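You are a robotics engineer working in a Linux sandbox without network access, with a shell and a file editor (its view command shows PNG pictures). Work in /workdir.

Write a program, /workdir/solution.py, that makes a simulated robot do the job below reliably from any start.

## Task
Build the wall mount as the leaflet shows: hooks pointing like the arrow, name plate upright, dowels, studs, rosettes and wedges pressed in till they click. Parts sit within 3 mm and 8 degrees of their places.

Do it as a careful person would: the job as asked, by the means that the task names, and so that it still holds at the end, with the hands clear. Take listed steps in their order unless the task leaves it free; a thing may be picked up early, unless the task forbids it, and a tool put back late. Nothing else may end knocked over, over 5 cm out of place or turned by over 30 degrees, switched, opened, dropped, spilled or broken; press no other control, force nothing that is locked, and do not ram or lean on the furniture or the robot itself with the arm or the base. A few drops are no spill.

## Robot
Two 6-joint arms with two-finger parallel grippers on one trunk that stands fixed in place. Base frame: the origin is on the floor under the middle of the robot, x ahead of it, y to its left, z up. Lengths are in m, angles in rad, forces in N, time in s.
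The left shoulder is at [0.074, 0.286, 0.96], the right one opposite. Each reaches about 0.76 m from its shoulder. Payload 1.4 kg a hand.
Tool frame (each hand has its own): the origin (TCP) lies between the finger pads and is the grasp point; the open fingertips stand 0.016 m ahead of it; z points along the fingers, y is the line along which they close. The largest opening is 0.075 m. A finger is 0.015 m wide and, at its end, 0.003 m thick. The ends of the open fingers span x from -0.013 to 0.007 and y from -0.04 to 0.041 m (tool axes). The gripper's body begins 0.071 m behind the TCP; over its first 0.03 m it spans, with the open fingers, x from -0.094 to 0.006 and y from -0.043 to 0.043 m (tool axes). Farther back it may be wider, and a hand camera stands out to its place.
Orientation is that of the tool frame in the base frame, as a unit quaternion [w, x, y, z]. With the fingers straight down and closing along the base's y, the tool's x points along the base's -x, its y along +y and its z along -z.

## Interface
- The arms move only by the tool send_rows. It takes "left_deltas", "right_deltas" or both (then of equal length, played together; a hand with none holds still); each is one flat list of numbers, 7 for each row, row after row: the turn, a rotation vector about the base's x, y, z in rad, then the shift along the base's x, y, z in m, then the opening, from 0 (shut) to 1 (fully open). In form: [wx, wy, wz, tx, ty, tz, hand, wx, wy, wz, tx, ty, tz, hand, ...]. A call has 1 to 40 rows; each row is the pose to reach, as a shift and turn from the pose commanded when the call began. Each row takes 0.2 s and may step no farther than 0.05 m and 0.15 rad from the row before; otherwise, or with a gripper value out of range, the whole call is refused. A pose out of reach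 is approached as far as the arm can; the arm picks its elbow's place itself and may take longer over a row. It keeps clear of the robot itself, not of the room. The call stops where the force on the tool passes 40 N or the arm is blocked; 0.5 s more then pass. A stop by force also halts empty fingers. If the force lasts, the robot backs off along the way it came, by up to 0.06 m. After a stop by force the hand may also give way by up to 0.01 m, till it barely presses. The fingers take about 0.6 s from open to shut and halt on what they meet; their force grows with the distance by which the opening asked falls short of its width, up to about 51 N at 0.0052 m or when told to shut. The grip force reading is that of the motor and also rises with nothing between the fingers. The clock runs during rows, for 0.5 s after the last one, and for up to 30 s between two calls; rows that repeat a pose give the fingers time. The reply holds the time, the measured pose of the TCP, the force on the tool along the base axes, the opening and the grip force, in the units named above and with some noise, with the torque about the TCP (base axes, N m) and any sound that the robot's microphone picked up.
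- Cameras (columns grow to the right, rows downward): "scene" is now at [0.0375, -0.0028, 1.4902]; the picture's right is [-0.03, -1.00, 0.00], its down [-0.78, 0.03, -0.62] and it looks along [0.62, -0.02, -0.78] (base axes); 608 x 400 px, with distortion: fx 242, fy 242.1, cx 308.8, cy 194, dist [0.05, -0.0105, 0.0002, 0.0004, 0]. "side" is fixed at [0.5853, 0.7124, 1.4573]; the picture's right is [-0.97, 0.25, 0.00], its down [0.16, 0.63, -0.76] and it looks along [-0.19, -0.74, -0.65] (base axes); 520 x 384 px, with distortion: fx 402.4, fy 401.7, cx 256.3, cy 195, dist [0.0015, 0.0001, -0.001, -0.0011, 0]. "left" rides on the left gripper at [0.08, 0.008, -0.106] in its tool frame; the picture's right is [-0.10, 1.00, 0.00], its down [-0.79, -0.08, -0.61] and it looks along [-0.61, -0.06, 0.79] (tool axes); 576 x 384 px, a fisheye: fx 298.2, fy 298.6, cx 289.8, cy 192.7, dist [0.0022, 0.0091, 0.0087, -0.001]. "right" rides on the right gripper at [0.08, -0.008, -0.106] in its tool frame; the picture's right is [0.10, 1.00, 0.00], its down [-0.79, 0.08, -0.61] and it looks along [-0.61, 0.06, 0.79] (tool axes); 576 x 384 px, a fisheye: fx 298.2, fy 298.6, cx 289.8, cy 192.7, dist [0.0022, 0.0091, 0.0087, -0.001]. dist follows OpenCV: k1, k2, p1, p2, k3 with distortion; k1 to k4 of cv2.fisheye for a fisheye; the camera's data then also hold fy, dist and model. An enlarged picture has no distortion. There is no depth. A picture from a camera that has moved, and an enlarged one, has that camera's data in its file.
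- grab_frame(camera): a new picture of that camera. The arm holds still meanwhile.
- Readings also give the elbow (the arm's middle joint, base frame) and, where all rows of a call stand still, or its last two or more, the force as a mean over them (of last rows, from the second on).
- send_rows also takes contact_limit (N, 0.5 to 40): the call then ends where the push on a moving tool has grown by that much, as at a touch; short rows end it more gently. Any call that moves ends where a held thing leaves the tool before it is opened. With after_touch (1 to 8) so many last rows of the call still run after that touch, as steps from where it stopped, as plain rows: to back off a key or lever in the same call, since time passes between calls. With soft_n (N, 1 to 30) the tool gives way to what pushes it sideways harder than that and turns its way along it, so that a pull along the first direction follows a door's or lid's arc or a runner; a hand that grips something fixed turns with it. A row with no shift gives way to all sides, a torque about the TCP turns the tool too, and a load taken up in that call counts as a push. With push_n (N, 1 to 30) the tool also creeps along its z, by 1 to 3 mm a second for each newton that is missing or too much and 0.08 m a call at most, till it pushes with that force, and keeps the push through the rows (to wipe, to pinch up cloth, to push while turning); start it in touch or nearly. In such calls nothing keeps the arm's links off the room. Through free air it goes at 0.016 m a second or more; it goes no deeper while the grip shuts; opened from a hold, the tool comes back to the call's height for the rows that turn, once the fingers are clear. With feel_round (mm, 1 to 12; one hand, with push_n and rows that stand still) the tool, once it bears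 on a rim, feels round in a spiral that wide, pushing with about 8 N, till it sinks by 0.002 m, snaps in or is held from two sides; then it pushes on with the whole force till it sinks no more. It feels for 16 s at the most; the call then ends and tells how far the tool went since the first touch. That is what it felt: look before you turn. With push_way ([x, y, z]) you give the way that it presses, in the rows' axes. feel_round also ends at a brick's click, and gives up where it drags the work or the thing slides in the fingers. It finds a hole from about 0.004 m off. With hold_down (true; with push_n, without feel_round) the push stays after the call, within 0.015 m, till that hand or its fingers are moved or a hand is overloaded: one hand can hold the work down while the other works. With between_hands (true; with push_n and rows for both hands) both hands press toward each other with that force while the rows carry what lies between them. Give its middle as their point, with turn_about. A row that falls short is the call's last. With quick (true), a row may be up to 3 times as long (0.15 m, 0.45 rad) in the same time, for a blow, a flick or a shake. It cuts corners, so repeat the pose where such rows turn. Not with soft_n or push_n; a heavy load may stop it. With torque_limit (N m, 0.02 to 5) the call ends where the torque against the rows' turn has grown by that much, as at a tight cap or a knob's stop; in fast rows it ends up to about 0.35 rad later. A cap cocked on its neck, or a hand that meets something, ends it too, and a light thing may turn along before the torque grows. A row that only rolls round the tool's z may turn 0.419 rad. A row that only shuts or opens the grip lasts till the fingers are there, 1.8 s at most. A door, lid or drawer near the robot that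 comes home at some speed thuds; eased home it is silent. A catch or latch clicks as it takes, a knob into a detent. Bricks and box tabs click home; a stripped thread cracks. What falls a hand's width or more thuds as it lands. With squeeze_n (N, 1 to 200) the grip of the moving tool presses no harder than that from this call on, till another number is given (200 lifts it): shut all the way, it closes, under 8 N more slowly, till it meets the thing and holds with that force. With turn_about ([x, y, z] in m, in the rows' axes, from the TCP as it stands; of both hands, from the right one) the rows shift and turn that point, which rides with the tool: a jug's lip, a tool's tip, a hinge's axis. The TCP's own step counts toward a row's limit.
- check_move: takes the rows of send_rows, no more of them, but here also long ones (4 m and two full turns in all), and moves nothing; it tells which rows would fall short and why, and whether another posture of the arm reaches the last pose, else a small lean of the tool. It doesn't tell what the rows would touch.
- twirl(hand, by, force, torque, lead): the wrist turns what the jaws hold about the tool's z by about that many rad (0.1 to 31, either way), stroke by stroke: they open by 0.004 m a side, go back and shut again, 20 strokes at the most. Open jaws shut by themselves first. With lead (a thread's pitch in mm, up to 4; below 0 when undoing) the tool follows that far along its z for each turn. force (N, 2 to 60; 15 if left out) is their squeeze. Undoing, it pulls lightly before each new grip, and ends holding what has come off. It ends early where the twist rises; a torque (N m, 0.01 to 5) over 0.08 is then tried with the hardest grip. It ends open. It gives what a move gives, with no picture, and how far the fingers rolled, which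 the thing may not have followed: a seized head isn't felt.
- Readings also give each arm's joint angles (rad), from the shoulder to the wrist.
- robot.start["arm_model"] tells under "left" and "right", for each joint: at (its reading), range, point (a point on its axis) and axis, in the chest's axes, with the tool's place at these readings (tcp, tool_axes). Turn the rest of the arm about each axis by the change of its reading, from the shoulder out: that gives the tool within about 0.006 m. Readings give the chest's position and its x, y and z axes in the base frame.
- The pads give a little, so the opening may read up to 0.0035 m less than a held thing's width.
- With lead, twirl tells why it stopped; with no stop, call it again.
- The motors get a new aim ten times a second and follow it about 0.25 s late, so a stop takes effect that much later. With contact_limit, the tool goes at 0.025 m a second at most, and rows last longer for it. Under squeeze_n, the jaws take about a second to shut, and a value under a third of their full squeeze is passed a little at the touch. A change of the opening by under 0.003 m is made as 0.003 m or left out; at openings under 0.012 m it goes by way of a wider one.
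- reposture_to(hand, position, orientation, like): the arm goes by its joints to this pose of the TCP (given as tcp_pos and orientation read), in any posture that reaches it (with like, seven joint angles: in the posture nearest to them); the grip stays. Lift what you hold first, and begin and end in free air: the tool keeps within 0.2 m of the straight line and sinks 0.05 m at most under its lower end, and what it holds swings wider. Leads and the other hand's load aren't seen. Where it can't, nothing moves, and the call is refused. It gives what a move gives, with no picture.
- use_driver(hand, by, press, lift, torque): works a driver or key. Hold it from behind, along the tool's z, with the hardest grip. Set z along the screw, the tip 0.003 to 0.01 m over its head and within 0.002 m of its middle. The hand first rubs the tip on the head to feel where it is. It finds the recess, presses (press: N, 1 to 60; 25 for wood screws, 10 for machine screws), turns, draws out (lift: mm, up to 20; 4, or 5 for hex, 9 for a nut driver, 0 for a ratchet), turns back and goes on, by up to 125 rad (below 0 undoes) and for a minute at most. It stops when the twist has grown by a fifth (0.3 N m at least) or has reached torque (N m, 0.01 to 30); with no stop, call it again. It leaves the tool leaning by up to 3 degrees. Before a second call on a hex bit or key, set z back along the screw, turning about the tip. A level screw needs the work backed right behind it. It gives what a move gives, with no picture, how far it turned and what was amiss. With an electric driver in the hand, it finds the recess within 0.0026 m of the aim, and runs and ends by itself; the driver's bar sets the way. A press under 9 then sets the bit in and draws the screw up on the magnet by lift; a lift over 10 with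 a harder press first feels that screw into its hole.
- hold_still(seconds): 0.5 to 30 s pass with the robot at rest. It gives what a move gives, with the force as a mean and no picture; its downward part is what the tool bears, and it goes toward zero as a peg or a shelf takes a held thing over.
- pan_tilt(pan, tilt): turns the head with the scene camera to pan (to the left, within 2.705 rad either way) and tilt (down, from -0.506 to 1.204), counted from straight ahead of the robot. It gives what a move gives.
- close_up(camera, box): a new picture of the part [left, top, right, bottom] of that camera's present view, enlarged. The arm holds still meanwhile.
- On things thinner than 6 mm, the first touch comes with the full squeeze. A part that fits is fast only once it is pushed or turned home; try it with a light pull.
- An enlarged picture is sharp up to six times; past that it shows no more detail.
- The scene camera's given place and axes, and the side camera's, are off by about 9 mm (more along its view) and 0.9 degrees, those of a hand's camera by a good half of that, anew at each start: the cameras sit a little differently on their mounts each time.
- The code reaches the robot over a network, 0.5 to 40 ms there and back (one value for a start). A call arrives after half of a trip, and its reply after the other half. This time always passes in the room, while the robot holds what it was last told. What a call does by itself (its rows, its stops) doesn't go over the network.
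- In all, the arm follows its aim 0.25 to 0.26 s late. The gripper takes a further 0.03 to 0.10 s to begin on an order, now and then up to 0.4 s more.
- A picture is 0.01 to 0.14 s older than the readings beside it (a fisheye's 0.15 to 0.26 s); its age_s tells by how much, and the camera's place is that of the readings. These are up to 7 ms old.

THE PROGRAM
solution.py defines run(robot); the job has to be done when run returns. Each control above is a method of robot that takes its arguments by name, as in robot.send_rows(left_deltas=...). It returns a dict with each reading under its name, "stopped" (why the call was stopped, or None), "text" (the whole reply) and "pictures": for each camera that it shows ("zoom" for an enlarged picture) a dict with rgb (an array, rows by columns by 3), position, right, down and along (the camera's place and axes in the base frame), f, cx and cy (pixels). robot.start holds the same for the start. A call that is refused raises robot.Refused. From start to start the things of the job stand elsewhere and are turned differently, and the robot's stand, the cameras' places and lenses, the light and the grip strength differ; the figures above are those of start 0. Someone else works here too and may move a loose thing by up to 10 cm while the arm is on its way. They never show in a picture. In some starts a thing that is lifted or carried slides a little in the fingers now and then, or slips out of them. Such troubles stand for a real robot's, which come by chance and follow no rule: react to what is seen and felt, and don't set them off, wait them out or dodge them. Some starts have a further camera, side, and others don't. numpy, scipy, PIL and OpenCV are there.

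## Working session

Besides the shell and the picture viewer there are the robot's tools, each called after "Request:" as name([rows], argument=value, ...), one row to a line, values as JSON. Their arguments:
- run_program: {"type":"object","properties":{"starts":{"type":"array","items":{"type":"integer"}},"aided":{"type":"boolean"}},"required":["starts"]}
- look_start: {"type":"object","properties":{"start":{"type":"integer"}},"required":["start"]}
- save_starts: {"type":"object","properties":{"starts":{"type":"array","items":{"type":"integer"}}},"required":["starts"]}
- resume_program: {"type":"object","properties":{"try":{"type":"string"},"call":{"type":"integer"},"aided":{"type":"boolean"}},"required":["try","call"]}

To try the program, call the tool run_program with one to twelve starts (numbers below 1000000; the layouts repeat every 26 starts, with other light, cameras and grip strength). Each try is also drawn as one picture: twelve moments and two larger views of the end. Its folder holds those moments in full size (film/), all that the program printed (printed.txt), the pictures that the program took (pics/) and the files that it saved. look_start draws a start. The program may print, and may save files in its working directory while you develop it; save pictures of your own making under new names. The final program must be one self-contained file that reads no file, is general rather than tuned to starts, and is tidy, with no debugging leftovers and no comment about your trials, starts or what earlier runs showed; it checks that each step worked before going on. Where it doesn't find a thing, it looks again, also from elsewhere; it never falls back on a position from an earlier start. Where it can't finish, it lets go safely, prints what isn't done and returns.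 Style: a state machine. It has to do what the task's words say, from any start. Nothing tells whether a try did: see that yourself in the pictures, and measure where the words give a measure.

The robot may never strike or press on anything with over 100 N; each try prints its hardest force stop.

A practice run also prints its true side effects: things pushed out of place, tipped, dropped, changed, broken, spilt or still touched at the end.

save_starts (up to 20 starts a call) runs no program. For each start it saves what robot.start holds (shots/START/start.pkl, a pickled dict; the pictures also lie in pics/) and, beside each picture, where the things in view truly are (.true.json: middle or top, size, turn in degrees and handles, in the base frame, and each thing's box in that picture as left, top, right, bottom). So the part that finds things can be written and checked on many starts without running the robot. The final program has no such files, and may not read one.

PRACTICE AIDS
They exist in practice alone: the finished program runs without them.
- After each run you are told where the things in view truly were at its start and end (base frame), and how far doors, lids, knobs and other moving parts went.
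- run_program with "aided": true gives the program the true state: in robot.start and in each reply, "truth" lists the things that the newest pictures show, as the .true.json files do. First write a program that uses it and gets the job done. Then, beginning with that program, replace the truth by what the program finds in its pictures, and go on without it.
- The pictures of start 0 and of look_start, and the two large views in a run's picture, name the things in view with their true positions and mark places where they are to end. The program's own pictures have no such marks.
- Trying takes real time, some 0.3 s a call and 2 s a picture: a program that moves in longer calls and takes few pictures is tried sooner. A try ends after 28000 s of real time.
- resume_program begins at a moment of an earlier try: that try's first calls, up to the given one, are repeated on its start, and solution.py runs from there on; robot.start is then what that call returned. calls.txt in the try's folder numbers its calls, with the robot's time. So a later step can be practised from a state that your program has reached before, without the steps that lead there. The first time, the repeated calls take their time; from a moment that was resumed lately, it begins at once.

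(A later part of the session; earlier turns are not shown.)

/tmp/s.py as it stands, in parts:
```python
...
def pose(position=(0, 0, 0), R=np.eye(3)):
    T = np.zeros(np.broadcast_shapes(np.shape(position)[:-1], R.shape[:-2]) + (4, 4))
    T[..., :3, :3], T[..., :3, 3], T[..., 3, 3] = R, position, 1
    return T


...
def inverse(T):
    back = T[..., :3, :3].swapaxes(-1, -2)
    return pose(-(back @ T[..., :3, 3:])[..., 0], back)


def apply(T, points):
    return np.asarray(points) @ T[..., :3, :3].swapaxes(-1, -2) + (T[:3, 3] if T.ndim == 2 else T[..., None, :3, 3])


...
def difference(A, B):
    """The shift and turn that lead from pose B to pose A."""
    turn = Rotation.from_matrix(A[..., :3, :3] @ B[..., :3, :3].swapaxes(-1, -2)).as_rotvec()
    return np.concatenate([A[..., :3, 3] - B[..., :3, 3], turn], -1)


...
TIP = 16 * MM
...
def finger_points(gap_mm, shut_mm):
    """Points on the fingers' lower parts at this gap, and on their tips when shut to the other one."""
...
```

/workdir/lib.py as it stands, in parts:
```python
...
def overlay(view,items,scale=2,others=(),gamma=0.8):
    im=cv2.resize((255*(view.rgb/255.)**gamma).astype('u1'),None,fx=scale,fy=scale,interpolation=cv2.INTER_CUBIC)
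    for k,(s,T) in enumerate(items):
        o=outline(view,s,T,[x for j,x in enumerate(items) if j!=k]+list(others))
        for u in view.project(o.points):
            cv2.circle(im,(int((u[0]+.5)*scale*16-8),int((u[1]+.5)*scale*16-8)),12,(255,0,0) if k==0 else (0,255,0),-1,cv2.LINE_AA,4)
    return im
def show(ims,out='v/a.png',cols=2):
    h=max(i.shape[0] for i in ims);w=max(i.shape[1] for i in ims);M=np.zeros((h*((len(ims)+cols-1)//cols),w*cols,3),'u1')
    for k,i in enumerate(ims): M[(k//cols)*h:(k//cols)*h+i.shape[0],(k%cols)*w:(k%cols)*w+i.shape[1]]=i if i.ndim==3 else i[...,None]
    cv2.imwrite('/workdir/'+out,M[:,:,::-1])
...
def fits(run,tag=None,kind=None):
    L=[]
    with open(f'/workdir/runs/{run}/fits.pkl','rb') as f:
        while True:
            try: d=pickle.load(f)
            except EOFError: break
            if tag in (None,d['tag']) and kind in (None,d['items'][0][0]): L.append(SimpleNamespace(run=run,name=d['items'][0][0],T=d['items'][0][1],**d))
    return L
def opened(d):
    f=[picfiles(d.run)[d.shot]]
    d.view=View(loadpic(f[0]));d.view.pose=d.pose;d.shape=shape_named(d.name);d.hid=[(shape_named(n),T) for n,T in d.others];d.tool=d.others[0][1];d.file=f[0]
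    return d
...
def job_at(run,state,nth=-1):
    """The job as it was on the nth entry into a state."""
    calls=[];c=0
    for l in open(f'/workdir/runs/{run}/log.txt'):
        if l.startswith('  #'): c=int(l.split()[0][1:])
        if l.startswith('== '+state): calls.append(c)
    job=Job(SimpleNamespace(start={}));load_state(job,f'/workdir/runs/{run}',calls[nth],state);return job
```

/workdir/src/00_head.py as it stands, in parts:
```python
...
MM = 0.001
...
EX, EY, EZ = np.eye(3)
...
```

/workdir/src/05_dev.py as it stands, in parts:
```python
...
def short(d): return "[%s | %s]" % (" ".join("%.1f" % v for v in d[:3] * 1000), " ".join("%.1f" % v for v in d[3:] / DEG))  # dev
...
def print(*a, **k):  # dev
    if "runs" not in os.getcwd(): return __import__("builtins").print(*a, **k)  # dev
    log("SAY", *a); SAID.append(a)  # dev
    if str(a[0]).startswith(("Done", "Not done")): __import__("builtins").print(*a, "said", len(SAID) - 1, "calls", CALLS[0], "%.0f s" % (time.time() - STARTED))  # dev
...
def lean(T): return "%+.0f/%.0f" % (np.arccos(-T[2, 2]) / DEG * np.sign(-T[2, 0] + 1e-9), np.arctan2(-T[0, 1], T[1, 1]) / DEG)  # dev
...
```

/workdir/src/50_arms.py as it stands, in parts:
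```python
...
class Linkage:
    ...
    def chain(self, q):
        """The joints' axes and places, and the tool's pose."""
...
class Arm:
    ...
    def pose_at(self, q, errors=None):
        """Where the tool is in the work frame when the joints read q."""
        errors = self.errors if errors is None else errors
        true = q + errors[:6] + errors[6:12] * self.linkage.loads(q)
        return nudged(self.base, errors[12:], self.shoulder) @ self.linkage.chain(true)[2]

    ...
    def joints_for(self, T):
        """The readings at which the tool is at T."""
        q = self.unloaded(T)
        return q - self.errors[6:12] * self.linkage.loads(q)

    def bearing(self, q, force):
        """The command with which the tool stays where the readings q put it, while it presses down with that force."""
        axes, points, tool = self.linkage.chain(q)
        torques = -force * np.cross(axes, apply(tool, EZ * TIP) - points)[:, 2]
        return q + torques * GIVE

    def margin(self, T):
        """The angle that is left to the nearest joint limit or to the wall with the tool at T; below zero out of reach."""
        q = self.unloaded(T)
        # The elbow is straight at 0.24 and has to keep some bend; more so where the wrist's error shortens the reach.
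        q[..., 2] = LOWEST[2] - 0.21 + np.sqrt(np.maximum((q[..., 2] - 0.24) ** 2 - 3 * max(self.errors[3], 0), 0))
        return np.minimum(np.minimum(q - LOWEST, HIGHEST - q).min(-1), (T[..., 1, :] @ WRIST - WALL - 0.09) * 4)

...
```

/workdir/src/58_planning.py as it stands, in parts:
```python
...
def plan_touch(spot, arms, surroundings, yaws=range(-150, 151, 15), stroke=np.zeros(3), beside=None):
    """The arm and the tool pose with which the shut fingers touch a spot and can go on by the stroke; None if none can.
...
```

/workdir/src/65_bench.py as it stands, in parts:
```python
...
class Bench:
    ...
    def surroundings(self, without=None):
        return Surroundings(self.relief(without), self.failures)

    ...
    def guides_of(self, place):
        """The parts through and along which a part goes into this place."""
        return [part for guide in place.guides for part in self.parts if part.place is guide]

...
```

```bash
cd /workdir && cat src/50_arms.py; ls runs/023_start86 runs/023* -d; ls runs/023_start86
```

```text
# ---------------------------------------------------------------- arms

LOWEST = np.array([-2.583, -1.536, 0.035, -1.536, 0.035, -2.059])
HIGHEST = np.array([3.019, 2.059, 3.054, 1.536, 3.107, 2.059])
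SQUARE = np.array([0, 0, np.pi / 2, np.pi / 2, np.pi / 2, 0])
FULL_GAP = 0.075
# How far each joint gives, motor and gears together, for each newton metre.
GIVE = np.array([0.136, 0.176, 0.26, 0.45, 0.9, 0.136]) * DEG
MOST_LAG = np.repeat([6 * MM, 1.5 * DEG], 3)


def turns_about(axis, angles):
    cross = np.cross(np.eye(3), axis)
    angles = np.asarray(angles)[..., None, None]
    return np.eye(3) + np.sin(angles) * cross + (1 - np.cos(angles)) * (cross @ cross)


class Linkage:
    """The drawn geometry of one arm, in the base frame. Poses and joint angles may come in stacks."""

    def __init__(self, side):
        self.side = side
        self.axes = np.array([-EZ * side, EY, EY, EY, EX * side, EZ * side])
        self.points = np.array([(x, 0.3 * side, z) for x, z in (
            (0.06, 0.96), (0.08, 0.96), (0.08, 1.224), (0.325, 1.284), (0.325, 1.21), (0.325, 1.21))])
        self.tool = tool_pose((0.281, 0.3 * side, 1.0437))

    def chain(self, q):
        """The joints' axes and places, and the tool's pose."""
        T = np.broadcast_to(np.eye(4), q.shape[:-1] + (4, 4))
        axes, points = [], []
        for k, (axis, point) in enumerate(zip(self.axes, self.points)):
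            axes.append(T[..., :3, :3] @ axis)
            points.append(T[..., :3, :3] @ point + T[..., :3, 3])
            R = turns_about(axis, q[..., k] - SQUARE[k])
            T = T @ pose(point - R @ point, R)
        return np.stack(axes, -2), np.stack(points, -2), T @ self.tool

    def joints(self, T):
        """The joint angles for a tool pose; the elbow comes out straight where the pose is too far."""
        x, z = T[..., :3, 0], T[..., :3, 2]
        wrist = T[..., :3, :] @ WRIST - self.points[0]
        outward = unit(wrist * (1, 1, 0))
        pitch = np.arctan2((z * outward).sum(-1), -z[..., 2])
        far = (wrist * outward).sum(-1) - 0.02 - 0.074 * np.sin(pitch)
        high = wrist[..., 2] + 0.074 * np.cos(pitch)
        upper, lower = 0.264, np.hypot(0.245, 0.06)
        bend = np.arccos(np.clip((far ** 2 + high ** 2 - upper ** 2 - lower ** 2) / (2 * upper * lower), -1, 1))
        shoulder = np.pi / 2 - np.arctan2(high, far) - np.arctan2(lower * np.sin(bend), upper + lower * np.cos(bend))
        elbow = bend + np.arctan2(0.06, 0.245)
        back = -np.cos(pitch)[..., None] * outward - np.sin(pitch)[..., None] * EZ
        swing = np.arcsin(np.clip((z * np.cross(EZ, outward)).sum(-1), -1, 1))
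        roll = np.arctan2((x * np.cross(z, back)).sum(-1), (x * back).sum(-1))
        return np.stack([-self.side * np.arctan2(outward[..., 1], outward[..., 0]), shoulder, elbow,
                         np.pi - pitch - shoulder - elbow, np.pi / 2 + self.side * swing, -self.side * roll], -1)

    def loads(self, q):
        """The torques with which the arm's weight bears on its joints."""
        axes, points, tool = self.chain(q)
        weights = [(1, 1.3, points[..., 1:3, :].mean(-2)), (2, 1.0, points[..., 2:4, :].mean(-2)),
                   (3, 0.5, points[..., 3, :]), (4, 0.4, points[..., 4, :]),
                   (5, 0.7, tool[..., :3, :] @ np.array([-0.044, 0, -0.1, 1]))]
        return sum((np.cross(centre[..., None, :] - points, -9.8 * mass * EZ) * axes).sum(-1) * (np.arange(6) <= link)
                   for link, mass, centre in weights)


class Arm:
    """One arm, with what its camera has shown about the errors of its readings.

    The errors are the joints' zeros, the joints' give under load, and a shift and turn of the arm's foot.
    """
    USUAL = np.r_[np.zeros(6), (0, 0.04, 0.05, 0.25, 0.8, 0), np.zeros(3), (0, -1, 0)] * DEG
    SPREAD = np.r_[np.array([1, 1, 1, 2.5, 2, 2.5, 0.001, 0.02, 0.04, 0.12, 0.25, 0.001]) * DEG, np.full(3, 0.012),
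                   np.array([0.2, 0.4, 0.3]) * DEG]

    def __init__(self, hand):
        self.hand = hand
        self.side = 1 if hand == "left" else -1
        self.linkage = Linkage(self.side)
        self.errors = self.USUAL.copy()
        self.base = np.eye(4)
        self.mount, self.mount_known = np.eye(4), False
        self.sightings = []
        self.offset = self.lag = np.zeros(6)
        self.opening = 1.0
        self.commanded = self.read = self.q = self.gap = None

    def take_readings(self, reply):
        w, *vector = reply[self.hand + "_orientation"]
        self.read = pose(reply[self.hand + "_tcp_pos"], Rotation.from_quat([*vector, w]).as_matrix())
        self.q = self.linkage.joints(self.read)
        self.gap = reply[self.hand + "_finger_gap"]

    def pose_at(self, q, errors=None):
        """Where the tool is in the work frame when the joints read q."""
        errors = self.errors if errors is None else errors
        true = q + errors[:6] + errors[6:12] * self.linkage.loads(q)
        return nudged(self.base, errors[12:], self.shoulder) @ self.linkage.chain(true)[2]

    @property
    def tool(self):
        """Where the tool is now, with the offset that the last look has shown."""
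        return nudged(self.pose_at(self.q), self.offset)

    @property
    def aim(self):
        """Where the tool would be if the joints had reached their command."""
        return nudged(self.pose_at(self.linkage.joints(self.commanded)), self.offset)

    @property
    def calibrated(self):
        return len(self.sightings) >= 5

    @property
    def shoulder(self):
        return apply(self.base, self.linkage.points[0])

    @property
    def parked(self):
        """The readings at which the arm leaves the table to the other arm and to the head camera."""
        return self.linkage.joints(tool_pose((0.2, 0.43 * self.side, 1.04), 0.5 * self.side, 0.25))

    @property
    def platform(self):
        """The top corners of this arm's side of the robot's platform, shifted by the error of the readings there,
        for it is by its readings that the robot keeps the hand away from it."""
        q = self.linkage.joints(tool_pose((0.33, 0.25 * self.side, 0.8), 0, 0.6))
        error = (self.pose_at(q) - self.base @ self.linkage.chain(q)[2])[:3] @ CAMERA
        return apply(self.base, box_corners((-0.2, 0.169), (-0.08 * self.side, 0.44 * self.side), [0.865])) + error

    def straight(self, A, B, stride):
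        """The readings along a straight line of the tool."""
        far, turn = apart(A, B)
        shares = np.linspace(0, 1, int(max(far / stride, turn / 0.1)) + 2)[1:]
        return list(self.joints_for(np.array([nudged(between(A, B, share), -self.offset) for share in shares])))

    def raised(self, T, height):
        """T raised to a height, and moved to or from the shoulder as far as it takes to stay in reach."""
        return T if T[2, 3] >= height else self.within_reach(shifted(T, EZ * (height - T[2, 3])))

    def within_reach(self, T):
        inward = unit((self.shoulder - T[:3, 3]) * (1, 1, 0))
        poses = shifted(T, np.outer(np.outer(np.arange(60) * 5 * MM, (1, -1)), inward))
        return poses[(self.margin(poses) > 0.05).argmax()]

    def unloaded(self, T):
        """The readings at which the tool would be at T if the joints didn't give."""
        return self.linkage.joints(inverse(nudged(self.base, self.errors[12:], self.shoulder)) @ T) - self.errors[:6]

    def joints_for(self, T):
        """The readings at which the tool is at T."""
        q = self.unloaded(T)
        return q - self.errors[6:12] * self.linkage.loads(q)

    def bearing(self, q, force):
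        """The command with which the tool stays where the readings q put it, while it presses down with that force."""
        axes, points, tool = self.linkage.chain(q)
        torques = -force * np.cross(axes, apply(tool, EZ * TIP) - points)[:, 2]
        return q + torques * GIVE

    def margin(self, T):
        """The angle that is left to the nearest joint limit or to the wall with the tool at T; below zero out of reach."""
        q = self.unloaded(T)
        # The elbow is straight at 0.24 and has to keep some bend; more so where the wrist's error shortens the reach.
        q[..., 2] = LOWEST[2] - 0.21 + np.sqrt(np.maximum((q[..., 2] - 0.24) ** 2 - 3 * max(self.errors[3], 0), 0))
        return np.minimum(np.minimum(q - LOWEST, HIGHEST - q).min(-1), (T[..., 1, :] @ WRIST - WALL - 0.09) * 4)

    def make_up(self, goal, share):
        """Lets the next moves make up for that share of how far the tool has missed this goal."""
        self.lag = np.clip(difference(self.aim, between(goal, self.tool, share)), -MOST_LAG, MOST_LAG)

    def run_up(self, goal, relief, cloud):
        """A shift up and aside from a goal that keeps a cloud of the tool's points clear of the relief and the tool in
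        reach, and from which each of the big joints has some way to go, so that none of them sticks."""
        shifts = np.vstack([drum(0, 0, 5 * MM, [8 * MM]), EZ * 8 * MM])
        starts = shifted(goal, shifts)
        turns = np.abs(self.joints_for(starts) - self.joints_for(goal))[:, :3].min(1)
        room, margin = relief.clearance(apply(starts, cloud)), self.margin(starts)
        return shifts[(turns + 10 * np.minimum(room - 3 * MM, 0) + 0.2 * np.minimum(margin - 0.12, 0)).argmax()]

    def learn(self, tool):
        """Takes in that the tool has just been seen at this pose."""
        self.sightings.append((self.q, inverse(self.base) @ tool))
        q, seen = map(np.array, zip(*self.sightings[:10], *self.sightings[10:][-70:]))
        noise = np.repeat([0.7 * MM, 0.15 * DEG], 3)

        def misfit(x):
            off = difference(self.base @ seen, self.pose_at(q, self.USUAL + x * self.SPREAD)) / noise
            return np.r_[(off / (1 + (off / 3) ** 2) ** 0.25).ravel(), x]

        start = (self.errors - self.USUAL) / self.SPREAD
        self.errors = self.USUAL + least_squares(misfit, start, max_nfev=8).x * self.SPREAD
runs/023_start123
runs/023_start80
runs/023_start81
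runs/023_start84
runs/023_start85
runs/023_start86
runs/023_start86
runs/023_start89
calls.txt
dbg
film
film.png
fits.pkl
log.txt
pics
printed.txt
solution.py
states.pkl
```

```bash
cd /workdir && cat src/58_planning.py; cat src/45_gripper.py | head -60
```

```text
# ---------------------------------------------------------------- planning

# From roomy to tight: the play of each open finger, the room at its side in mm, the room below it, and the cost.
ROOMS = ((7 * MM, 4, 2.5 * MM, 0.0), (4.5 * MM, 2, 1.5 * MM, 0.35), (2.5 * MM, 1, 0.7 * MM, 1.1),
         (2 * MM, 0, 0.0, 4.0))
# How unsure it is to put a part down in each of its rests for a new grip; None where that isn't done.
UNSURE = {DOWEL: (0.3, 0.5), BATTEN: (0.2, None, None), PLATE: (0.2, None, None, 1.0, 1.0), STUD: (None, 0.8, 0.8),
          ROSETTE: (0.3, 0.3, 0.6, 0.6), HOOK: (0.2, 0.3, 0.3, 0.3, None, None), WEDGE: (0.9, 0.3, 1.5, None)}

# A part is let go this far over the ground if the fingers reach below it.
DROP_HEIGHT = 6 * MM

Station = namedtuple("Station", "pose tool play place")
Transfer = namedtuple("Transfer", "arm part width retreat source target cost")


class Surroundings:
    """The things that a hand has to keep clear of, and the tool poses at which something has gone wrong."""

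    def __init__(self, relief, failures=()):
        self.relief, self.failures = relief, failures
        self.grown = [relief.grown(side) for _, side, _, _ in ROOMS]

    def room(self, tools, widths, retreats):
        """For each tool pose, the first of ROOMS that it has, also on its way back; len(ROOMS) if none."""
        def clear(chosen, k, points, shares):
            for share in shares:
                poses = (tools[chosen] @ pose(np.outer(retreats[chosen], -EZ * share))).astype(np.float32)
                chosen = chosen[self.grown[k].clearance(apply(poses, points)) > ROOMS[k][2]]
            return chosen

        found = np.full(len(tools), len(ROOMS))
        for width in np.unique(widths):
            chosen = np.flatnonzero((widths == width) & (self.grown[0].clearance(wrist_points(tools)) > 0))
            for k in reversed(range(len(ROOMS))):
                gap = round((width + 2 * ROOMS[k][0]) / MM)
                chosen = clear(chosen, k, finger_points(gap, round(width / MM)), (0, 0.5, 1))
                if k >= 2:
                    chosen = clear(chosen, 0 if k == 2 else k, body_points(gap + (6 if k == 2 else 0)), (0, 1))
                found[chosen] = k
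        return found

    def drawbacks(self, tools, points):
        """What it costs at each tool pose that the camera doesn't see these points, that it is too low to see the
        tray well, or that the pose has failed before."""
        eyes = tools[:, :3] @ CAMERA
        costs = 1 - self.relief.openness(eyes, points[::len(points) // 9 + 1]) + 25 * np.maximum(0.06 - eyes[:, 2], 0)
        for failure in self.failures:
            near = np.flatnonzero(np.linalg.norm(tools[:, :3, 3] - failure[:3, 3], axis=1) < 0.03)
            if len(near):
                far, turn = apart(tools[near], failure)
                costs[near] += 1.5 * np.exp(-(far / 0.015) ** 2 - (turn / 0.3) ** 2)
        return costs

    def free_spots(self, radius, count, highest):
        """Level spots up to that height with that much room around them, roomiest first, as (x, y, z)."""
        heights = self.relief.heights[::2, ::2]
        level = (cv2.dilate(heights, None) - cv2.erode(heights, None) < MM) & (heights < highest + MM)
        x, y = np.moveaxis(np.moveaxis(np.indices(heights.shape), 0, -1) * 2 * MM + Relief.CORNER, -1, 0)
        level &= (x > MAT[0]) & (x < MAT[1]) & (np.abs(y) < MAT[2] + 0.1)
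        room = cv2.distanceTransform(level.astype(np.uint8), cv2.DIST_L2, 3) * 2 * MM
        merit = np.where(room > radius, np.minimum(room, radius + 0.02) - 0.04 * np.hypot(x + 0.1, y) + 1, 0)
        spots = []
        while len(spots) < count and merit.max() > 0:
            best = np.unravel_index(merit.argmax(), merit.shape)
            spots.append((x[best], y[best], heights[best]))
            merit[np.hypot(x - x[best], y - y[best]) < 0.06] = 0
        return spots


def strain(arm, tools):
    """The cost of each tool pose for an arm: infinite out of reach, and rising toward the joints' limits."""
    margin = arm.margin(tools)
    return np.where(margin > 0.06, 0.5 * np.maximum(1 - margin / 0.4, 0) ** 2 + 5 * np.maximum(0.18 - margin, 0), np.inf)


class Stop:
    """A pose of a part, with what it costs each arm to hold it there in each grip."""

    def __init__(self, kind, grips, T, arms, toll=0.0, place=None, rise=0.02, floor=TABLE):
        poses = alike(kind, T)
        self.kind, self.pose, self.toll, self.place, self.grips = kind, T, toll, place, grips
        up = poses[:, 2, :3]
        level = (np.abs(up @ grips.poses[:, :3, 1].T) < 0.52) & (up @ grips.poses[:, :3, 2].T < -0.4)
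        which, self.grip = np.nonzero(level)
        self.poses = poses[which]
        self.tools = self.poses @ grips.poses[self.grip]
        self.keep((self.tools[:, 2, :3] @ GRIPPER_CORNERS.T).min(1) + self.tools[:, 2, 3] > floor + 0.7 * MM)
        self.costs = np.array([np.maximum(strain(arm, self.tools), strain(arm, shifted(self.tools, EZ * rise)))
                               for arm in arms]) + 0.3 * (1 - self.tools[:, 2, 2] ** 2) * (2 if place else 1)
        self.rooms = None
        self.tabulate()

    def keep(self, chosen):
        self.grip, self.poses, self.tools = self.grip[chosen], self.poses[chosen], self.tools[chosen]

    def tabulate(self):
        reached = np.isfinite(self.costs).any(0)
        self.keep(reached)
        self.costs = self.costs[:, reached]
        self.rooms = None if self.rooms is None else self.rooms[reached]
        self.table = np.full((len(self.costs), len(self.grips.poses)), np.inf, np.float32)
        for row, costs in zip(self.table, self.costs):
            np.minimum.at(row, self.grip, costs)

    def check(self, surroundings):
        """Adds what the things around cost; until then, the costs are hopeful."""
        self.rooms = surroundings.room(self.tools, self.grips.widths[self.grip], self.grips.retreats[self.grip])
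        self.costs = self.costs + np.array([room[3] for room in ROOMS] + [np.inf])[self.rooms]
        self.tabulate()
        self.costs += 0.6 * surroundings.drawbacks(self.tools, apply(self.pose, self.kind.shape.skin))
        self.tabulate()

    def station(self, arm_index, grip):
        best = np.where(self.grip == grip, self.costs[arm_index], np.inf).argmin()
        return Station(self.poses[best], self.tools[best], ROOMS[self.rooms[best]][0], self.place)


def stops_between(kind, grips, arms, surroundings, on_board=True, drop=0.0):
    """The poses in which a part may be let go, so far over the ground, to be taken anew; a pale one would hardly
    show on the board."""
    highest = BOARD if on_board and kind.colour != "pale" else 0
    stops = [Stop(kind, grips, T, arms, 0.4, floor=T[2, 3]) for T in kind.seats
             if surroundings.relief.clearance(apply(T, kind.shape.skin)) > -MM]
    for rest, toll in zip(kind.rests, UNSURE[kind]):
        if toll is not None:
            radius = np.linalg.norm(apply(rest.pose, kind.shape.corners)[:, :2], axis=1).max()
            for spot in surroundings.free_spots(min(radius, 0.045) + 8 * MM, 12, highest):
                for yaw in np.arange(0, max(rest.period, 0.1) - 0.01, np.pi / 6):
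                    T = flat_pose(*spot, yaw) @ rest.pose
                    if surroundings.grown[0].clearance(apply(T, kind.shape.skin)) > -MM:
                        stops.append(Stop(kind, grips, shifted(T, EZ * drop), arms, toll, floor=spot[2]))
    return stops


def stops_at(places, grips, arms):
    """The poses in which a part may be let go at these places; short of home, it has to be pressed afterwards."""
    return [Stop(place.kind, grips, shifted(place.pose, EZ * short), arms, 0.8 * (short > 0) + short * 90, place,
                 place.travel + 5 * MM - short)
            for place in places for short in np.arange(0, place.travel - 4 * MM if place.clicks else MM, 3 * MM)]


def cheapest_route(start, stops, goals, surroundings, most):
    """The cost and the legs (arm's index, grip, stop, next stop) of the best way to a goal in so many legs at most."""
    weakness, nodes = start.grips.weakness + 1, [start, *stops, *goals]
    tolls = np.array([node.toll for node in nodes], np.float32)
    tables = np.array([node.table for node in nodes]).reshape(len(nodes), -1)
    while True:
        left = np.where(np.arange(len(nodes)) > len(stops), tolls, np.inf)
        choices = []
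        for _ in range(most):
            ahead = np.flatnonzero(np.isfinite(left))
            onward = tables[ahead] + left[ahead, None]
            totals = tables + (onward.min(0, initial=np.inf) + np.tile(weakness, 2)).astype(np.float32)
            choices.append((totals.argmin(1), ahead[onward.argmin(0)] if len(ahead) else None))
            left = np.where(np.arange(len(nodes)) > len(stops), tolls, totals.min(1) + tolls)
        if not np.isfinite(left[0]):
            return np.inf, []
        legs, visited = [], [0]
        for holds, targets in reversed(choices):
            if visited[-1] <= len(stops):
                hold = holds[visited[-1]]
                legs.append((*divmod(hold, len(weakness)), nodes[visited[-1]], nodes[targets[hold]]))
                visited.append(targets[hold])
        unchecked = [k for k in set(visited) if nodes[k].rooms is None]
        if not unchecked:
            return left[0], legs
        for k in unchecked:
            nodes[k].check(surroundings)
            tables[k] = nodes[k].table.ravel()


def plan_transfer(part, places, arms, surroundings, most):
    """The first leg of the best way to bring a part to one of the places, or off the board if none are given."""
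    kind, grips, sunk = part.kind, grips_of(part.kind), -surroundings.relief.grown(-1).clearance(part.skin)
    if kind in (BATTEN, PLATE) and not lies_level(part):
        grips = also_askew(grips)
    start = Stop(kind, grips, shifted(part.pose, EZ * sunk * (MM < sunk < 3.5 * MM)), arms)
    start.check(surroundings)
    if not len(start.tools):
        return None
    stops = stops_between(kind, grips, arms, surroundings) if most > 1 and places else []
    goals = stops_at(places, grips, arms) if places else stops_between(kind, grips, arms, surroundings, on_board=False)
    cost, legs = cheapest_route(start, stops, goals, surroundings, most)
    if not legs and most > 1 and not lies_level(part):
        cost, legs = cheapest_route(start, [], stops_between(kind, grips, arms, surroundings, False, DROP_HEIGHT), surroundings, 1)
        cost += 9
    if not legs:
        return None
    log("route", kind.name, cost, [(int(a), (t.pose[:3, 3] / MM).round().tolist(), round(float(t.pose[2, 2]), 1)) for a, _, _, t in legs])  # dev
    arm, grip, source, target = legs[0]
    return Transfer(arms[arm], part, grips.widths[grip], grips.retreats[grip],
                    source.station(arm, grip), target.station(arm, grip), cost)


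def plan_release(transfer, held, places, surroundings):
    """Where to let go of a part that lies in the tool frame at held: at one of the places, else on a free spot."""
    kind, arms = transfer.part.kind, [transfer.arm]
    grips = SimpleNamespace(poses=inverse(held)[None], widths=np.array([transfer.width]),
                            retreats=np.array([transfer.retreat]))
    for drop in (None, 0.0, DROP_HEIGHT):
        stops = stops_at(places, grips, arms) if drop is None else stops_between(kind, grips, arms, surroundings, drop=drop)
        stops = [stop for stop in stops if len(stop.tools)]
        for stop in stops:
            stop.check(surroundings)
        best = min(stops, key=lambda stop: stop.toll + stop.table.min(), default=None)
        if best and len(best.tools):
            return best.station(0, 0)
    return None


def cheapest_pose(arms, tools, costs):
    """The arm and the tool pose with the least of these costs; None if all are infinite."""
    arm, best = np.unravel_index(costs.argmin(), costs.shape)
    return (arms[arm], tools[best]) if np.isfinite(costs[arm, best]) else None


def plan_look(part, arms, surroundings):
    """The arm and the tool pose from which its camera sees a part best; None if there is none."""
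    yaws, tilts, backs = box_corners(np.arange(-150, 151, 15) * DEG, np.arange(-20, 61, 10) * DEG, (0.075, 0.11, 0.15)).T
    tools = np.array([tool_pose(part.middle, yaw, tilt) @ pose((-0.015, 0, -back))
                      for yaw, tilt, back in zip(yaws, tilts, backs)])
    costs = np.array([strain(arm, tools) for arm in arms]) + tilts ** 2 + 6 * backs
    clear = np.minimum(*map(surroundings.grown[0].clearance, (apply(tools, hand_points(FULL_GAP)), wrist_points(tools))))
    return cheapest_pose(arms, tools, np.where(clear > 0.015, costs + 2 * surroundings.drawbacks(tools, part.skin), np.inf))


@functools.lru_cache(maxsize=None)
def touching_poses(yaws):
    """Tool poses in which the shut fingers have their lowest spot at the origin."""
    tools = []
    for yaw, tilt, lean in itertools.product(yaws, range(-30, 56, 5), range(-45, 46, 5)):
        T = tool_pose((0, 0, 0), yaw * DEG, tilt * DEG) @ pose(R=rotation(EX * lean * DEG))
        if T[2, 2] < -0.55:
            corners = apply(T, box_corners((FINGER[0, 1], FINGER_EDGE), (-3 * MM, 3 * MM), [TIP]))
            lowness = np.exp((corners[:, 2].min() - corners[:, 2]) / MM)
            tools.append(shifted(T, -np.average(corners, 0, lowness)))
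    return np.array(tools)


def plan_touch(spot, arms, surroundings, yaws=range(-150, 151, 15), stroke=np.zeros(3), beside=None):
    """The arm and the tool pose with which the shut fingers touch a spot and can go on by the stroke; None if none can.

    Beside is the relief of a thing that they have to come down past.
    """
    tools = shifted(touching_poses(yaws), spot)
    shifts = np.linspace(0, stroke, 4 if stroke.any() else 1)
    costs = np.array([np.max([strain(arm, shifted(tools, by)) for by in (*shifts, EZ * 0.02)], axis=0) for arm in arms])
    fingers, body = finger_points(0, 0), body_points(0)
    keep = np.isfinite(costs).any(0) & (beside is None or beside.clearance(apply(tools, fingers)) > 0)
    tools, costs = tools[keep], costs[:, keep]
    if not keep.any():
        return None
    costs += 2 * (1 - tools[:, 2, 2] ** 2) + 0.1 * (tools[:, 0, 0] + 1) + 0.3 * surroundings.drawbacks(tools, spot[None])
    ways = [shifted(tools, by).astype(np.float32) for by in shifts]
    bodies = [surroundings.grown[0].clearance(apply(way, body)) for way in ways]
    tolls = np.full(len(tools), np.inf)
    for grown, (_, _, below, toll) in reversed(list(zip(surroundings.grown, ROOMS))):
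        tolls[np.min(bodies + [grown.clearance(apply(way, fingers)) for way in ways], axis=0) > below] = toll
    return cheapest_pose(arms, tools, costs + tolls)


def plan_shove(part, arms, surroundings):
    """The arm, the tool pose, the stroke and the downward force with which the shut fingers move a part to where it is
    easier to take; None if they can't. They push it from the side where there is room, else they draw it by its top."""
    kind, skin, relief = part.kind, part.skin, surroundings.relief
    low, high = skin[:, 2].min(), skin[:, 2].max()
    crowding = Relief(cv2.GaussianBlur(np.maximum(relief.heights - np.float32(low), 0), (0, 0), 25))

    def cost(stroke):
        T = shifted(part.pose, stroke - EZ * max(relief.clearance(skin + stroke), 0))
        end, stop = part.middle + stroke, Stop(kind, grips_of(kind), T, arms)
        stop.check(surroundings)
        remoteness = np.abs(end[:2] - (-0.12, 0)) @ (16, 8)
        return min(stop.table.min(), 4) + 100 * (crowding.at(end) + overhang(kind, T, relief)) + remoteness

    least = min(relief.clearance(skin), 0) - 1.5 * MM
    strokes = sorted((stroke for length in (0.015, 0.035, 0.06) for stroke in drum(0, 0, length, [0])
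                      if relief.clearance(skin + np.linspace(stroke / 12, stroke, 12)[:, None]).min() > least
                      and part.middle[0] + stroke[0] > min(MAT[0] + 0.03, part.middle[0] - MM)), key=cost)
    beside = Relief().plus(shapes_of([part])).grown(2)
    for stroke, gap in itertools.product(strokes[:20], (7 * MM, 14 * MM)):
        way, offsets = unit(stroke), (skin - part.middle) * (1, 1, 0)
        back = gap - (offsets @ way)[np.abs(offsets @ np.cross(EZ, way)) < 5 * MM].min()
        spot = part.middle - way * back
        spot[2] = max(surroundings.grown[2].at(spot) + 2.6 * MM, low + 2.6 * MM, high - 8 * MM)
        tried = any(np.linalg.norm(apply(T, EZ * TIP) - spot) < 0.012 for T in surroundings.failures)
        if spot[2] < high - 2 * MM and not tried:
            found = plan_touch(spot, arms, surroundings, stroke=stroke + way * (gap - 3 * MM), beside=beside)
            if found:
                return *found, stroke + way * (gap - 3 * MM), 0
    top = skin[(skin[:, 2] - np.linalg.norm((skin - part.middle)[:, :2], axis=1)).argmax()]
    for stroke in strokes[:4]:
        found = plan_touch(top, arms, surroundings, stroke=stroke)
        if found:
            return *found, stroke, 6
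    return None
# ---------------------------------------------------------------- the gripper, in the tool frame

# Cuts through a finger: z, its far edge's x, and its thickness. The edge on the camera's side is straight.
FINGER = np.array([(16, -5, 3), (-12.6, -31, 7.3), (-38, -56, 18), (-48, -73, 22), (-54, -95, 25),
                   (-72, -95, 28)]) * MM
FINGER_EDGE = 7 * MM
TIP = 16 * MM
CAMERA = np.array([0.08, 0, -0.106, 1])
WRIST = np.array([-0.044, 0, -0.1663, 1])


@functools.lru_cache(maxsize=None)
def gripper_shape(gap_mm):
    """The fingers and the body, as far as the hand's own camera sees them."""
    shape = Shape(1)
    for side in (-1, 1):
        for cuts in zip(FINGER, FINGER[1:]):
            shape.solids.append(Solid([(x, side * (gap_mm * MM / 2 + y), z) for z, far, thick in cuts
                                       for x in (far, FINGER_EDGE) for y in (0, thick)]))
    shape.solids.append(Solid(box_corners((-0.094, 0.008), (-0.046, 0.046), (-0.101, -0.06))))
    return shape


def finger_outline(view, gap):
    """The fingers' contours against the room, for a view whose pose is given in the tool frame."""
    strokes = [((7, 3.2, 11), (7, 7.3, -12.6), 16, EY), ((7, 7.3, -12.6), (7, 18.8, -40), 20, EY),
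               ((6, 0.8, 16), (6, 2.2, 16), 8, EZ)]
    if gap > 0.05:
        strokes.append(((-14.8, 0, 5), (-37.9, 0, -30), 12, -EY))
    points, outs = [], []
    for mirror, (a, b, count, away) in itertools.product(((1, 1, 1), (1, -1, 1)), strokes):
        a, b = ((np.array(end) * MM + EY * gap / 2) * mirror for end in (a, b))
        points.append(a + (np.arange(count)[:, None] + 0.5) / count * (b - a))
        out = unit(np.cross(b - a, points[-1] - view.eye))
        outs.append(out * np.sign(out @ (away * mirror))[:, None])
    points, outs = np.vstack(points), np.vstack(outs)
    keep = view.holds(view.project(points))
    return Outline(points[keep], outs[keep], np.ones(keep.sum(), bool), -np.ones(keep.sum()))


def find_mount(views, gaps):
    """The camera's true pose in the tool frame, from the empty fingers in its pictures; and the fit's support."""
    told = views[0].pose
    line, light = finger_outline(views[0], gaps[0]), np.log(views[0].blurred(1.5).sum(2) + 0.01)

    def contrast(step):
        outside, inside = (sample(light, views[0].project(line.points + line.out * by, nudged(told, step)))
                           for by in (2 * MM, -2 * MM))
        return np.tanh(outside - inside).mean()

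    prior = np.repeat([6 * MM, 0.3 * DEG], 3)
    x, _ = search(contrast, prior)
    for reach in (6, 3, 2):
        for view in views:
            view.pose = nudged(told, x)
        matches = [EdgeMatch(v, finger_outline(v, gap), reach * v.focal[0] / 400) for v, gap in zip(views, gaps)]
        x, _, weights = fit_edges(matches, lambda m, step: m.view.project(m.line.points, nudged(told, step)),
                                  prior, np.geomspace(1.0, 0.4, 6), x)
    return nudged(told, x), weights.mean()
```

```bash
cd /workdir && cat > exp/wp3.py <<'E'
from lib import *
import lib
for run,nth in (('023_start86',-4),('021_start64',-5),('022_start83',-2),('022_start87',-2)):
    job=job_at(run,'PRESS',nth);part=job.part;arms=job.rig.arms
    print(run,part.kind.name,part.pose[:3,3]/MM,[ (a.shoulder/MM).round() for a in arms])
    top=apply(part.place.pose,EZ*36*MM);S=job.bench.surroundings(part)
    hook=job.bench.guides_of(part.place)[1]
    for arm in arms:
        f=plan_touch(top-EX*3.2*MM,[arm],S,yaws=(-90,90))
        if f is None: print('  ',arm.hand,None);continue
        T=f[1];pts=apply(T,finger_points(0,0));
        d=np.min([max(0,(s.planes[:,:3]@apply(inverse(hook.pose),pts).T+s.planes[:,3:]).max(0).min()) for s in hook.kind.shape.solids])
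        q=arm.joints_for(T);axes,points,tool=arm.linkage.chain(q);tq=-17*np.cross(axes,apply(tool,EZ*TIP)-points)[:,2]
        print('  ',arm.hand,lean(T),'z',T[:3,2].round(2),'x',T[:3,0].round(2),'gap %.1f'%(d/MM),'margin %.2f'%arm.margin(T),'q',q.round(2),'tq',tq.round(1),'ff',short(difference(arm.pose_at(arm.bearing(q,17))@pose(EZ*TIP),T@pose(EZ*TIP))))
E
./py exp/wp3.py
```

```text
023_start86 wedge [ 28.5    -75.      26.6936] [array([-527.,  201.,  233.]), array([-530., -399.,  233.])]
   left +32/-81 z [ 0.42 -0.31 -0.85] x [-0.    0.94 -0.34] gap 2.1 margin 0.33 q [ 0.52  1.13  0.79  0.66  1.52 -1.02] tq [ 0.  10.3  6.3  2.  -0.4  0.3] ff [-14.9 7.7 -30.7 | 1.9 3.9 -0.1]
   right +38/76 z [ 0.5   0.37 -0.78] x [-0.   -0.91 -0.42] gap 2.2 margin 0.38 q [ 0.59  1.12  0.86  0.47  1.56 -0.86] tq [-0.  10.7  6.6  2.4 -0.4  0.4] ff [-15.4 -9.3 -33.9 | -2.3 4.1 0.1]
021_start64 wedge [28.5    75.     26.8755] [array([-516.,  404.,  204.]), array([-516., -196.,  204.])]
   left +38/-76 z [ 0.5  -0.37 -0.78] x [-0.    0.91 -0.42] gap 2.2 margin 0.37 q [ 0.58  1.11  0.88  0.44  1.53 -0.84] tq [ 0.  10.7  6.7  2.5 -0.3  0.3] ff [-15.5 9.4 -33.9 | 2.4 4.1 -0.1]
   right +32/81 z [ 0.42  0.31 -0.85] x [-0.   -0.94 -0.34] gap 2.1 margin 0.36 q [ 0.51  1.12  0.81  0.66  1.53 -0.95] tq [-0.  10.2  6.2  1.9 -0.4  0.3] ff [-14.9 -7.2 -30.3 | -1.8 3.9 0.1]
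022_start83 wedge [ 28.5    -75.      24.9088] [array([-532.,  196.,  208.]), array([-525., -404.,  208.])]
   left +33/-82 z [ 0.5  -0.22 -0.84] x [-0.    0.97 -0.26] gap 2.2 margin 0.37 q [ 0.55  1.13  0.82  0.63  1.64 -0.93] tq [ 0.  10.2  6.2  1.9 -0.7  0.3] ff [-14.6 6.9 -30.8 | 1.7 3.9 -0.2]
   right +41/74 z [ 0.5   0.43 -0.75] x [-0.   -0.87 -0.5 ] gap 2.3 margin 0.39 q [ 0.56  1.14  0.84  0.48  1.5  -0.79] tq [-0.  10.7  6.6  2.3 -0.2  0.3] ff [-15.0 -9.0 -34.5 | -2.2 4.0 0.0]
022_start87 wedge [ 28.5    -75.      25.5926] [array([-528.,  257.,  213.]), array([-531., -343.,  213.])]
   left +38/-76 z [ 0.5  -0.37 -0.78] x [-0.    0.91 -0.42] gap 2.2 margin 0.36 q [ 0.58  1.13  0.85  0.47  1.53 -0.83] tq [ 0.  10.7  6.6  2.4 -0.3  0.3] ff [-15.3 9.4 -34.0 | 2.4 4.0 -0.1]
   right +33/82 z [ 0.5   0.22 -0.84] x [-0.   -0.97 -0.26] gap 2.2 margin 0.40 q [ 0.58  1.01  1.05  0.42  1.68 -0.96] tq [-0.  10.3  6.5  2.3 -0.7  0.4] ff [-15.9 -7.9 -30.8 | -1.9 4.1 0.2]
```

```bash
cd /workdir && grep -n "^refit\|^SAY\|^found\|^== \(EXAM\|SHOVE\|SEARCH\)" runs/023_start123/log.txt | sed -n 1,90p | cut -c1-140
```

```text
37:found batten 1.125 [ -20.2 -244.9    7.4] [-0. -0.  1.] 0.047
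38:found batten 1.167 [-20.1 245.1   7.3] [-0.  0.  1.] -0.04
39:found hook 1.144 [ 67.8 384.8  35. ] [ 0. -0.  1.] -55.312
40:found hook 1.226 [-154.8  205.5   35. ] [0. 0. 1.] 109.07
41:found hook 1.119 [-121.1  418.6   35. ] [-0. -0.  1.] -4.796
42:found hook 0.949 [-148.5  264.9   35. ] [-0.  0.  1.] 159.429
43:found plate 1.355 [-196.   -11.9    4.6] [-0. -0.  1.] -6.283
44:found wedge 1.324 [  65.3 -378.3   18. ] [0. 0. 1.] 0.13
45:found wedge 1.364 [  -4.8 -378.2   18. ] [ 0. -0.  1.] -0.29
46:found wedge 1.425 [ -74.8 -378.2   18. ] [0.01 0.   1.  ] 0.009
47:found wedge 1.428 [-144.9 -378.2   18. ] [ 0. -0.  1.] 0.101
48:found rosette 1.565 [-197.1 -300.1   13.1] [-0.  0.  1.] -0.311
49:found rosette 1.35 [-35.7 335.3  13.1] [0. 0. 1.] -0.122
50:found stud 1.159 [-205.8 -360.2    4. ] [-0.  0.  1.] 0.032
51:found stud 1.112 [-117.9  131.1   15. ] [-0.  0.  1.] 0.006
52:found dowel 1.025 [ 142.2 -300.2    6. ] [-0. -0.  1.] 0.016
53:found dowel 1.026 [ -55.1 -342.2   17. ] [0. 0. 1.] 0.072
54:found dowel 1.11 [-153.2 -208.2   17. ] [-0.  0.  1.] 0.081
55:found dowel 1.108 [-136.2 -103.1   17. ] [-0. -0.  1.] 0.05
128:refit dowel [0.1 -0.2 -0.0 | 0.1 0.6 -0.0] 0.729 at [ 142.3 -300.4  -11. ]
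134:refit dowel [-0.1 0.2 0.6 | -0.1 -0.7 -0.0] 0.831 at [ 142.2 -300.2  -10.4]
211:refit dowel [0.6 0.1 -0.1 | -0.1 0.1 0.0] 0.782 at [-135.6 -103.    -0.1]
217:refit dowel [-0.3 0.0 0.4 | 0.1 -0.0 0.0] 0.799 at [-135.9 -103.     0.2]
289:refit dowel [0.3 0.3 -0.1 | 0.7 0.4 0.0] 0.833 at [-152.9 -207.9   -0.1]
295:refit dowel [-0.0 -0.0 -0.0 | 0.2 0.1 -0.0] 0.824 at [-152.9 -208.    -0.2]
365:refit dowel [0.3 0.0 -0.1 | 0.1 -0.1 -0.0] 0.82 at [ -54.8 -342.2   -0.1]
371:refit dowel [-0.0 -0.0 -0.1 | -0.1 0.0 -0.0] 0.818 at [ -54.9 -342.2   -0.2]
389:SAY carry: the right hand did not get through: stopped in row 17 (right hand): the held thing left the tool; the commanded pose is now t
393:SAY The dowel has left the fingers.
405:found dowel 1.009 [-25.1 -95.2  25. ] [0. 1. 0.] 89.854
407:== EXAMINE dowel 360 s, cpu 38, 451 MB
415:refit dowel [1.7 0.2 -0.1 | 0.0 0.0 -0.1] 0.369 at [ -23.4 -112.    24.9]
416:SAY The dowel is not where it was taken to be.
443:found dowel 0.825 [-25.1 -95.2  25. ] [-0.  1.  0.] 89.932
445:== EXAMINE dowel 382 s, cpu 43, 451 MB
453:refit dowel [3.5 0.2 -0.0 | 0.3 0.0 1.4] 0.391 at [ -21.6 -112.    25. ]
454:SAY The dowel is not where it was taken to be.
481:found dowel 0.851 [-28.3 -96.   29.6] [-0.21 -0.92  0.32] -106.534
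483:== EXAMINE dowel 401 s, cpu 48, 451 MB
491:refit dowel [3.7 5.7 0.1 | -0.4 1.4 6.2] 0.213 at [-20.9 -74.6  24.3]
492:SAY The dowel is not where it was taken to be.
519:found dowel 0.704 [-31.2 -90.8  33.9] [-0.44  0.63  0.64] 127.726
521:== EXAMINE dowel 418 s, cpu 53, 451 MB
529:refit dowel [4.4 7.1 -1.2 | 2.5 3.3 -2.4] 0.091 at [-19.3 -94.3  21.8]
530:SAY The dowel is not where it was taken to be.
557:found dowel 0.647 [-28.3 -95.9  29.6] [-0.21 -0.92  0.32] -106.59
559:== EXAMINE dowel 437 s, cpu 59, 451 MB
567:refit dowel [3.7 4.9 0.3 | -0.0 1.4 6.4] 0.231 at [-21.  -75.3  24.5]
568:SAY The dowel is not where it was taken to be.
595:found dowel 0.739 [-28.  -94.7  29.2] [-0.2   0.94  0.29] 102.547
597:== EXAMINE dowel 457 s, cpu 65, 451 MB
605:refit dowel [3.4 -0.6 -0.7 | 2.4 1.3 -4.0] 0.222 at [ -21.1 -111.2   23.6]
606:SAY The dowel is not where it was taken to be.
633:found dowel 0.615 [-25.1 -95.3  25. ] [0.01 1.   0.  ] 89.534
635:== EXAMINE dowel 475 s, cpu 70, 451 MB
643:refit dowel [1.5 0.3 -0.3 | 0.5 -0.0 -0.5] 0.322 at [ -23.6 -112.    24.7]
644:SAY The dowel is not where it was taken to be.
671:found dowel 0.51 [-30.9 -91.6  33.5] [-0.42  0.67  0.61] 127.925
673:== EXAMINE dowel 496 s, cpu 75, 451 MB
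681:refit dowel [4.9 7.1 -0.9 | 2.3 2.8 -2.4] 0.09 at [-18.8 -95.8  22.2]
682:SAY The dowel is not where it was taken to be.
709:found dowel 0.74 [-30.5 -94.2  32.8] [-0.38 -0.74  0.55] -119.226
711:== EXAMINE dowel 516 s, cpu 81, 451 MB
719:refit dowel [4.3 -5.9 0.1 | 0.4 2.8 6.1] 0.121 at [-19.7 -87.4  23.4]
720:SAY The dowel is not where it was taken to be.
748:found dowel 0.435 [-28.3 -96.   29.6] [-0.21 -0.92  0.32] -107.828
750:== EXAMINE dowel 538 s, cpu 87, 451 MB
758:refit dowel [3.6 4.5 1.3 | 1.8 0.8 5.3] 0.227 at [-21.1 -75.8  25.5]
759:SAY The dowel is not where it was taken to be.
787:found dowel 0.414 [-25.1 -95.3  25. ] [0. 1. 0.] 89.778
789:== EXAMINE dowel 559 s, cpu 92, 451 MB
797:refit dowel [4.1 0.5 -0.2 | 0.8 0.0 1.7] 0.304 at [ -21.1 -111.8   24.8]
798:SAY The dowel is not where it was taken to be.
825:found dowel 0.555 [-27.9 -94.7  29.2] [-0.2   0.94  0.28] 102.605
827:== EXAMINE dowel 580 s, cpu 98, 451 MB
835:refit dowel [3.7 -0.6 -0.5 | 2.1 1.1 -3.4] 0.228 at [ -20.8 -111.2   23.8]
836:SAY The dowel is not where it was taken to be.
874:refit batten [-0.0 0.2 -0.2 | 0.6 0.1 0.1] 0.745 at [-20.1 245.2   0.2]
879:refit batten [-0.0 -0.2 -0.0 | -0.3 0.0 -0.0] 0.73 at [-20.1 245.    0.1]
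926:refit batten [-0.2 -0.1 0.0 | 0.0 0.1 0.3] 0.809 at [ 0.2 74.2 19.1]
939:found dowel 0.783 [-58.1  57.3  50. ] [ 0. -0.  1.] 0.018
941:== EXAMINE dowel 663 s, cpu 114, 451 MB
949:refit dowel [-1.1 -1.6 -0.0 | 0.6 0.4 0.0] 0.211 at [-59.2  55.8  33. ]
950:SAY The dowel is not where it was taken to be.
975:found dowel 0.689 [-84.7  55.3  39.1] [ 1.    0.02 -0.  ] -156.597
977:== EXAMINE dowel 684 s, cpu 120, 451 MB
985:refit dowel [5.4 -0.4 -0.4 | 0.0 -1.4 -1.1] 0.409 at [-96.3  54.6  38.7]
995:refit dowel [-4.3 5.6 -0.0 | -0.0 0.1 0.3] 0.263 at [-66.7  60.3  39.4]
996:SAY The dowel is not where it was taken to be.
1030:refit batten [0.6 0.0 -0.7 | 0.2 -0.0 -0.2] 0.761 at [ -19.5 -244.9   -0.3]
```

```bash
cd /workdir && cat > exp/f123.py <<'E'
from lib import *
run='023_start123';L=fits(run,'refit');ims=[]
for d in L:
    if d.call in (167,176,221) or len(ims)<0:
        opened(d);ims.append(cv2.resize(d.view.rgb,None,fx=430/max(d.view.size),fy=430/max(d.view.size)))
        ims.append(cv2.resize(overlay(d.view,[(d.shape,d.T)],1,d.hid,1),None,fx=430/max(d.view.size),fy=430/max(d.view.size)))
print([d.call for d in L])
show(ims,cols=2)
E
./py exp/f123.py
```

```text
[47, 50, 82, 85, 115, 118, 147, 150, 167, 176, 185, 194, 203, 212, 221, 230, 239, 248, 257, 266, 274, 276, 291, 300, 309, 312, 320, 322, 336, 339, 355, 358, 360, 362, 378, 381, 390, 404, 406, 408, 410, 437, 440, 443, 446, 465, 474, 477, 507, 510, 534, 537, 563, 566]
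```

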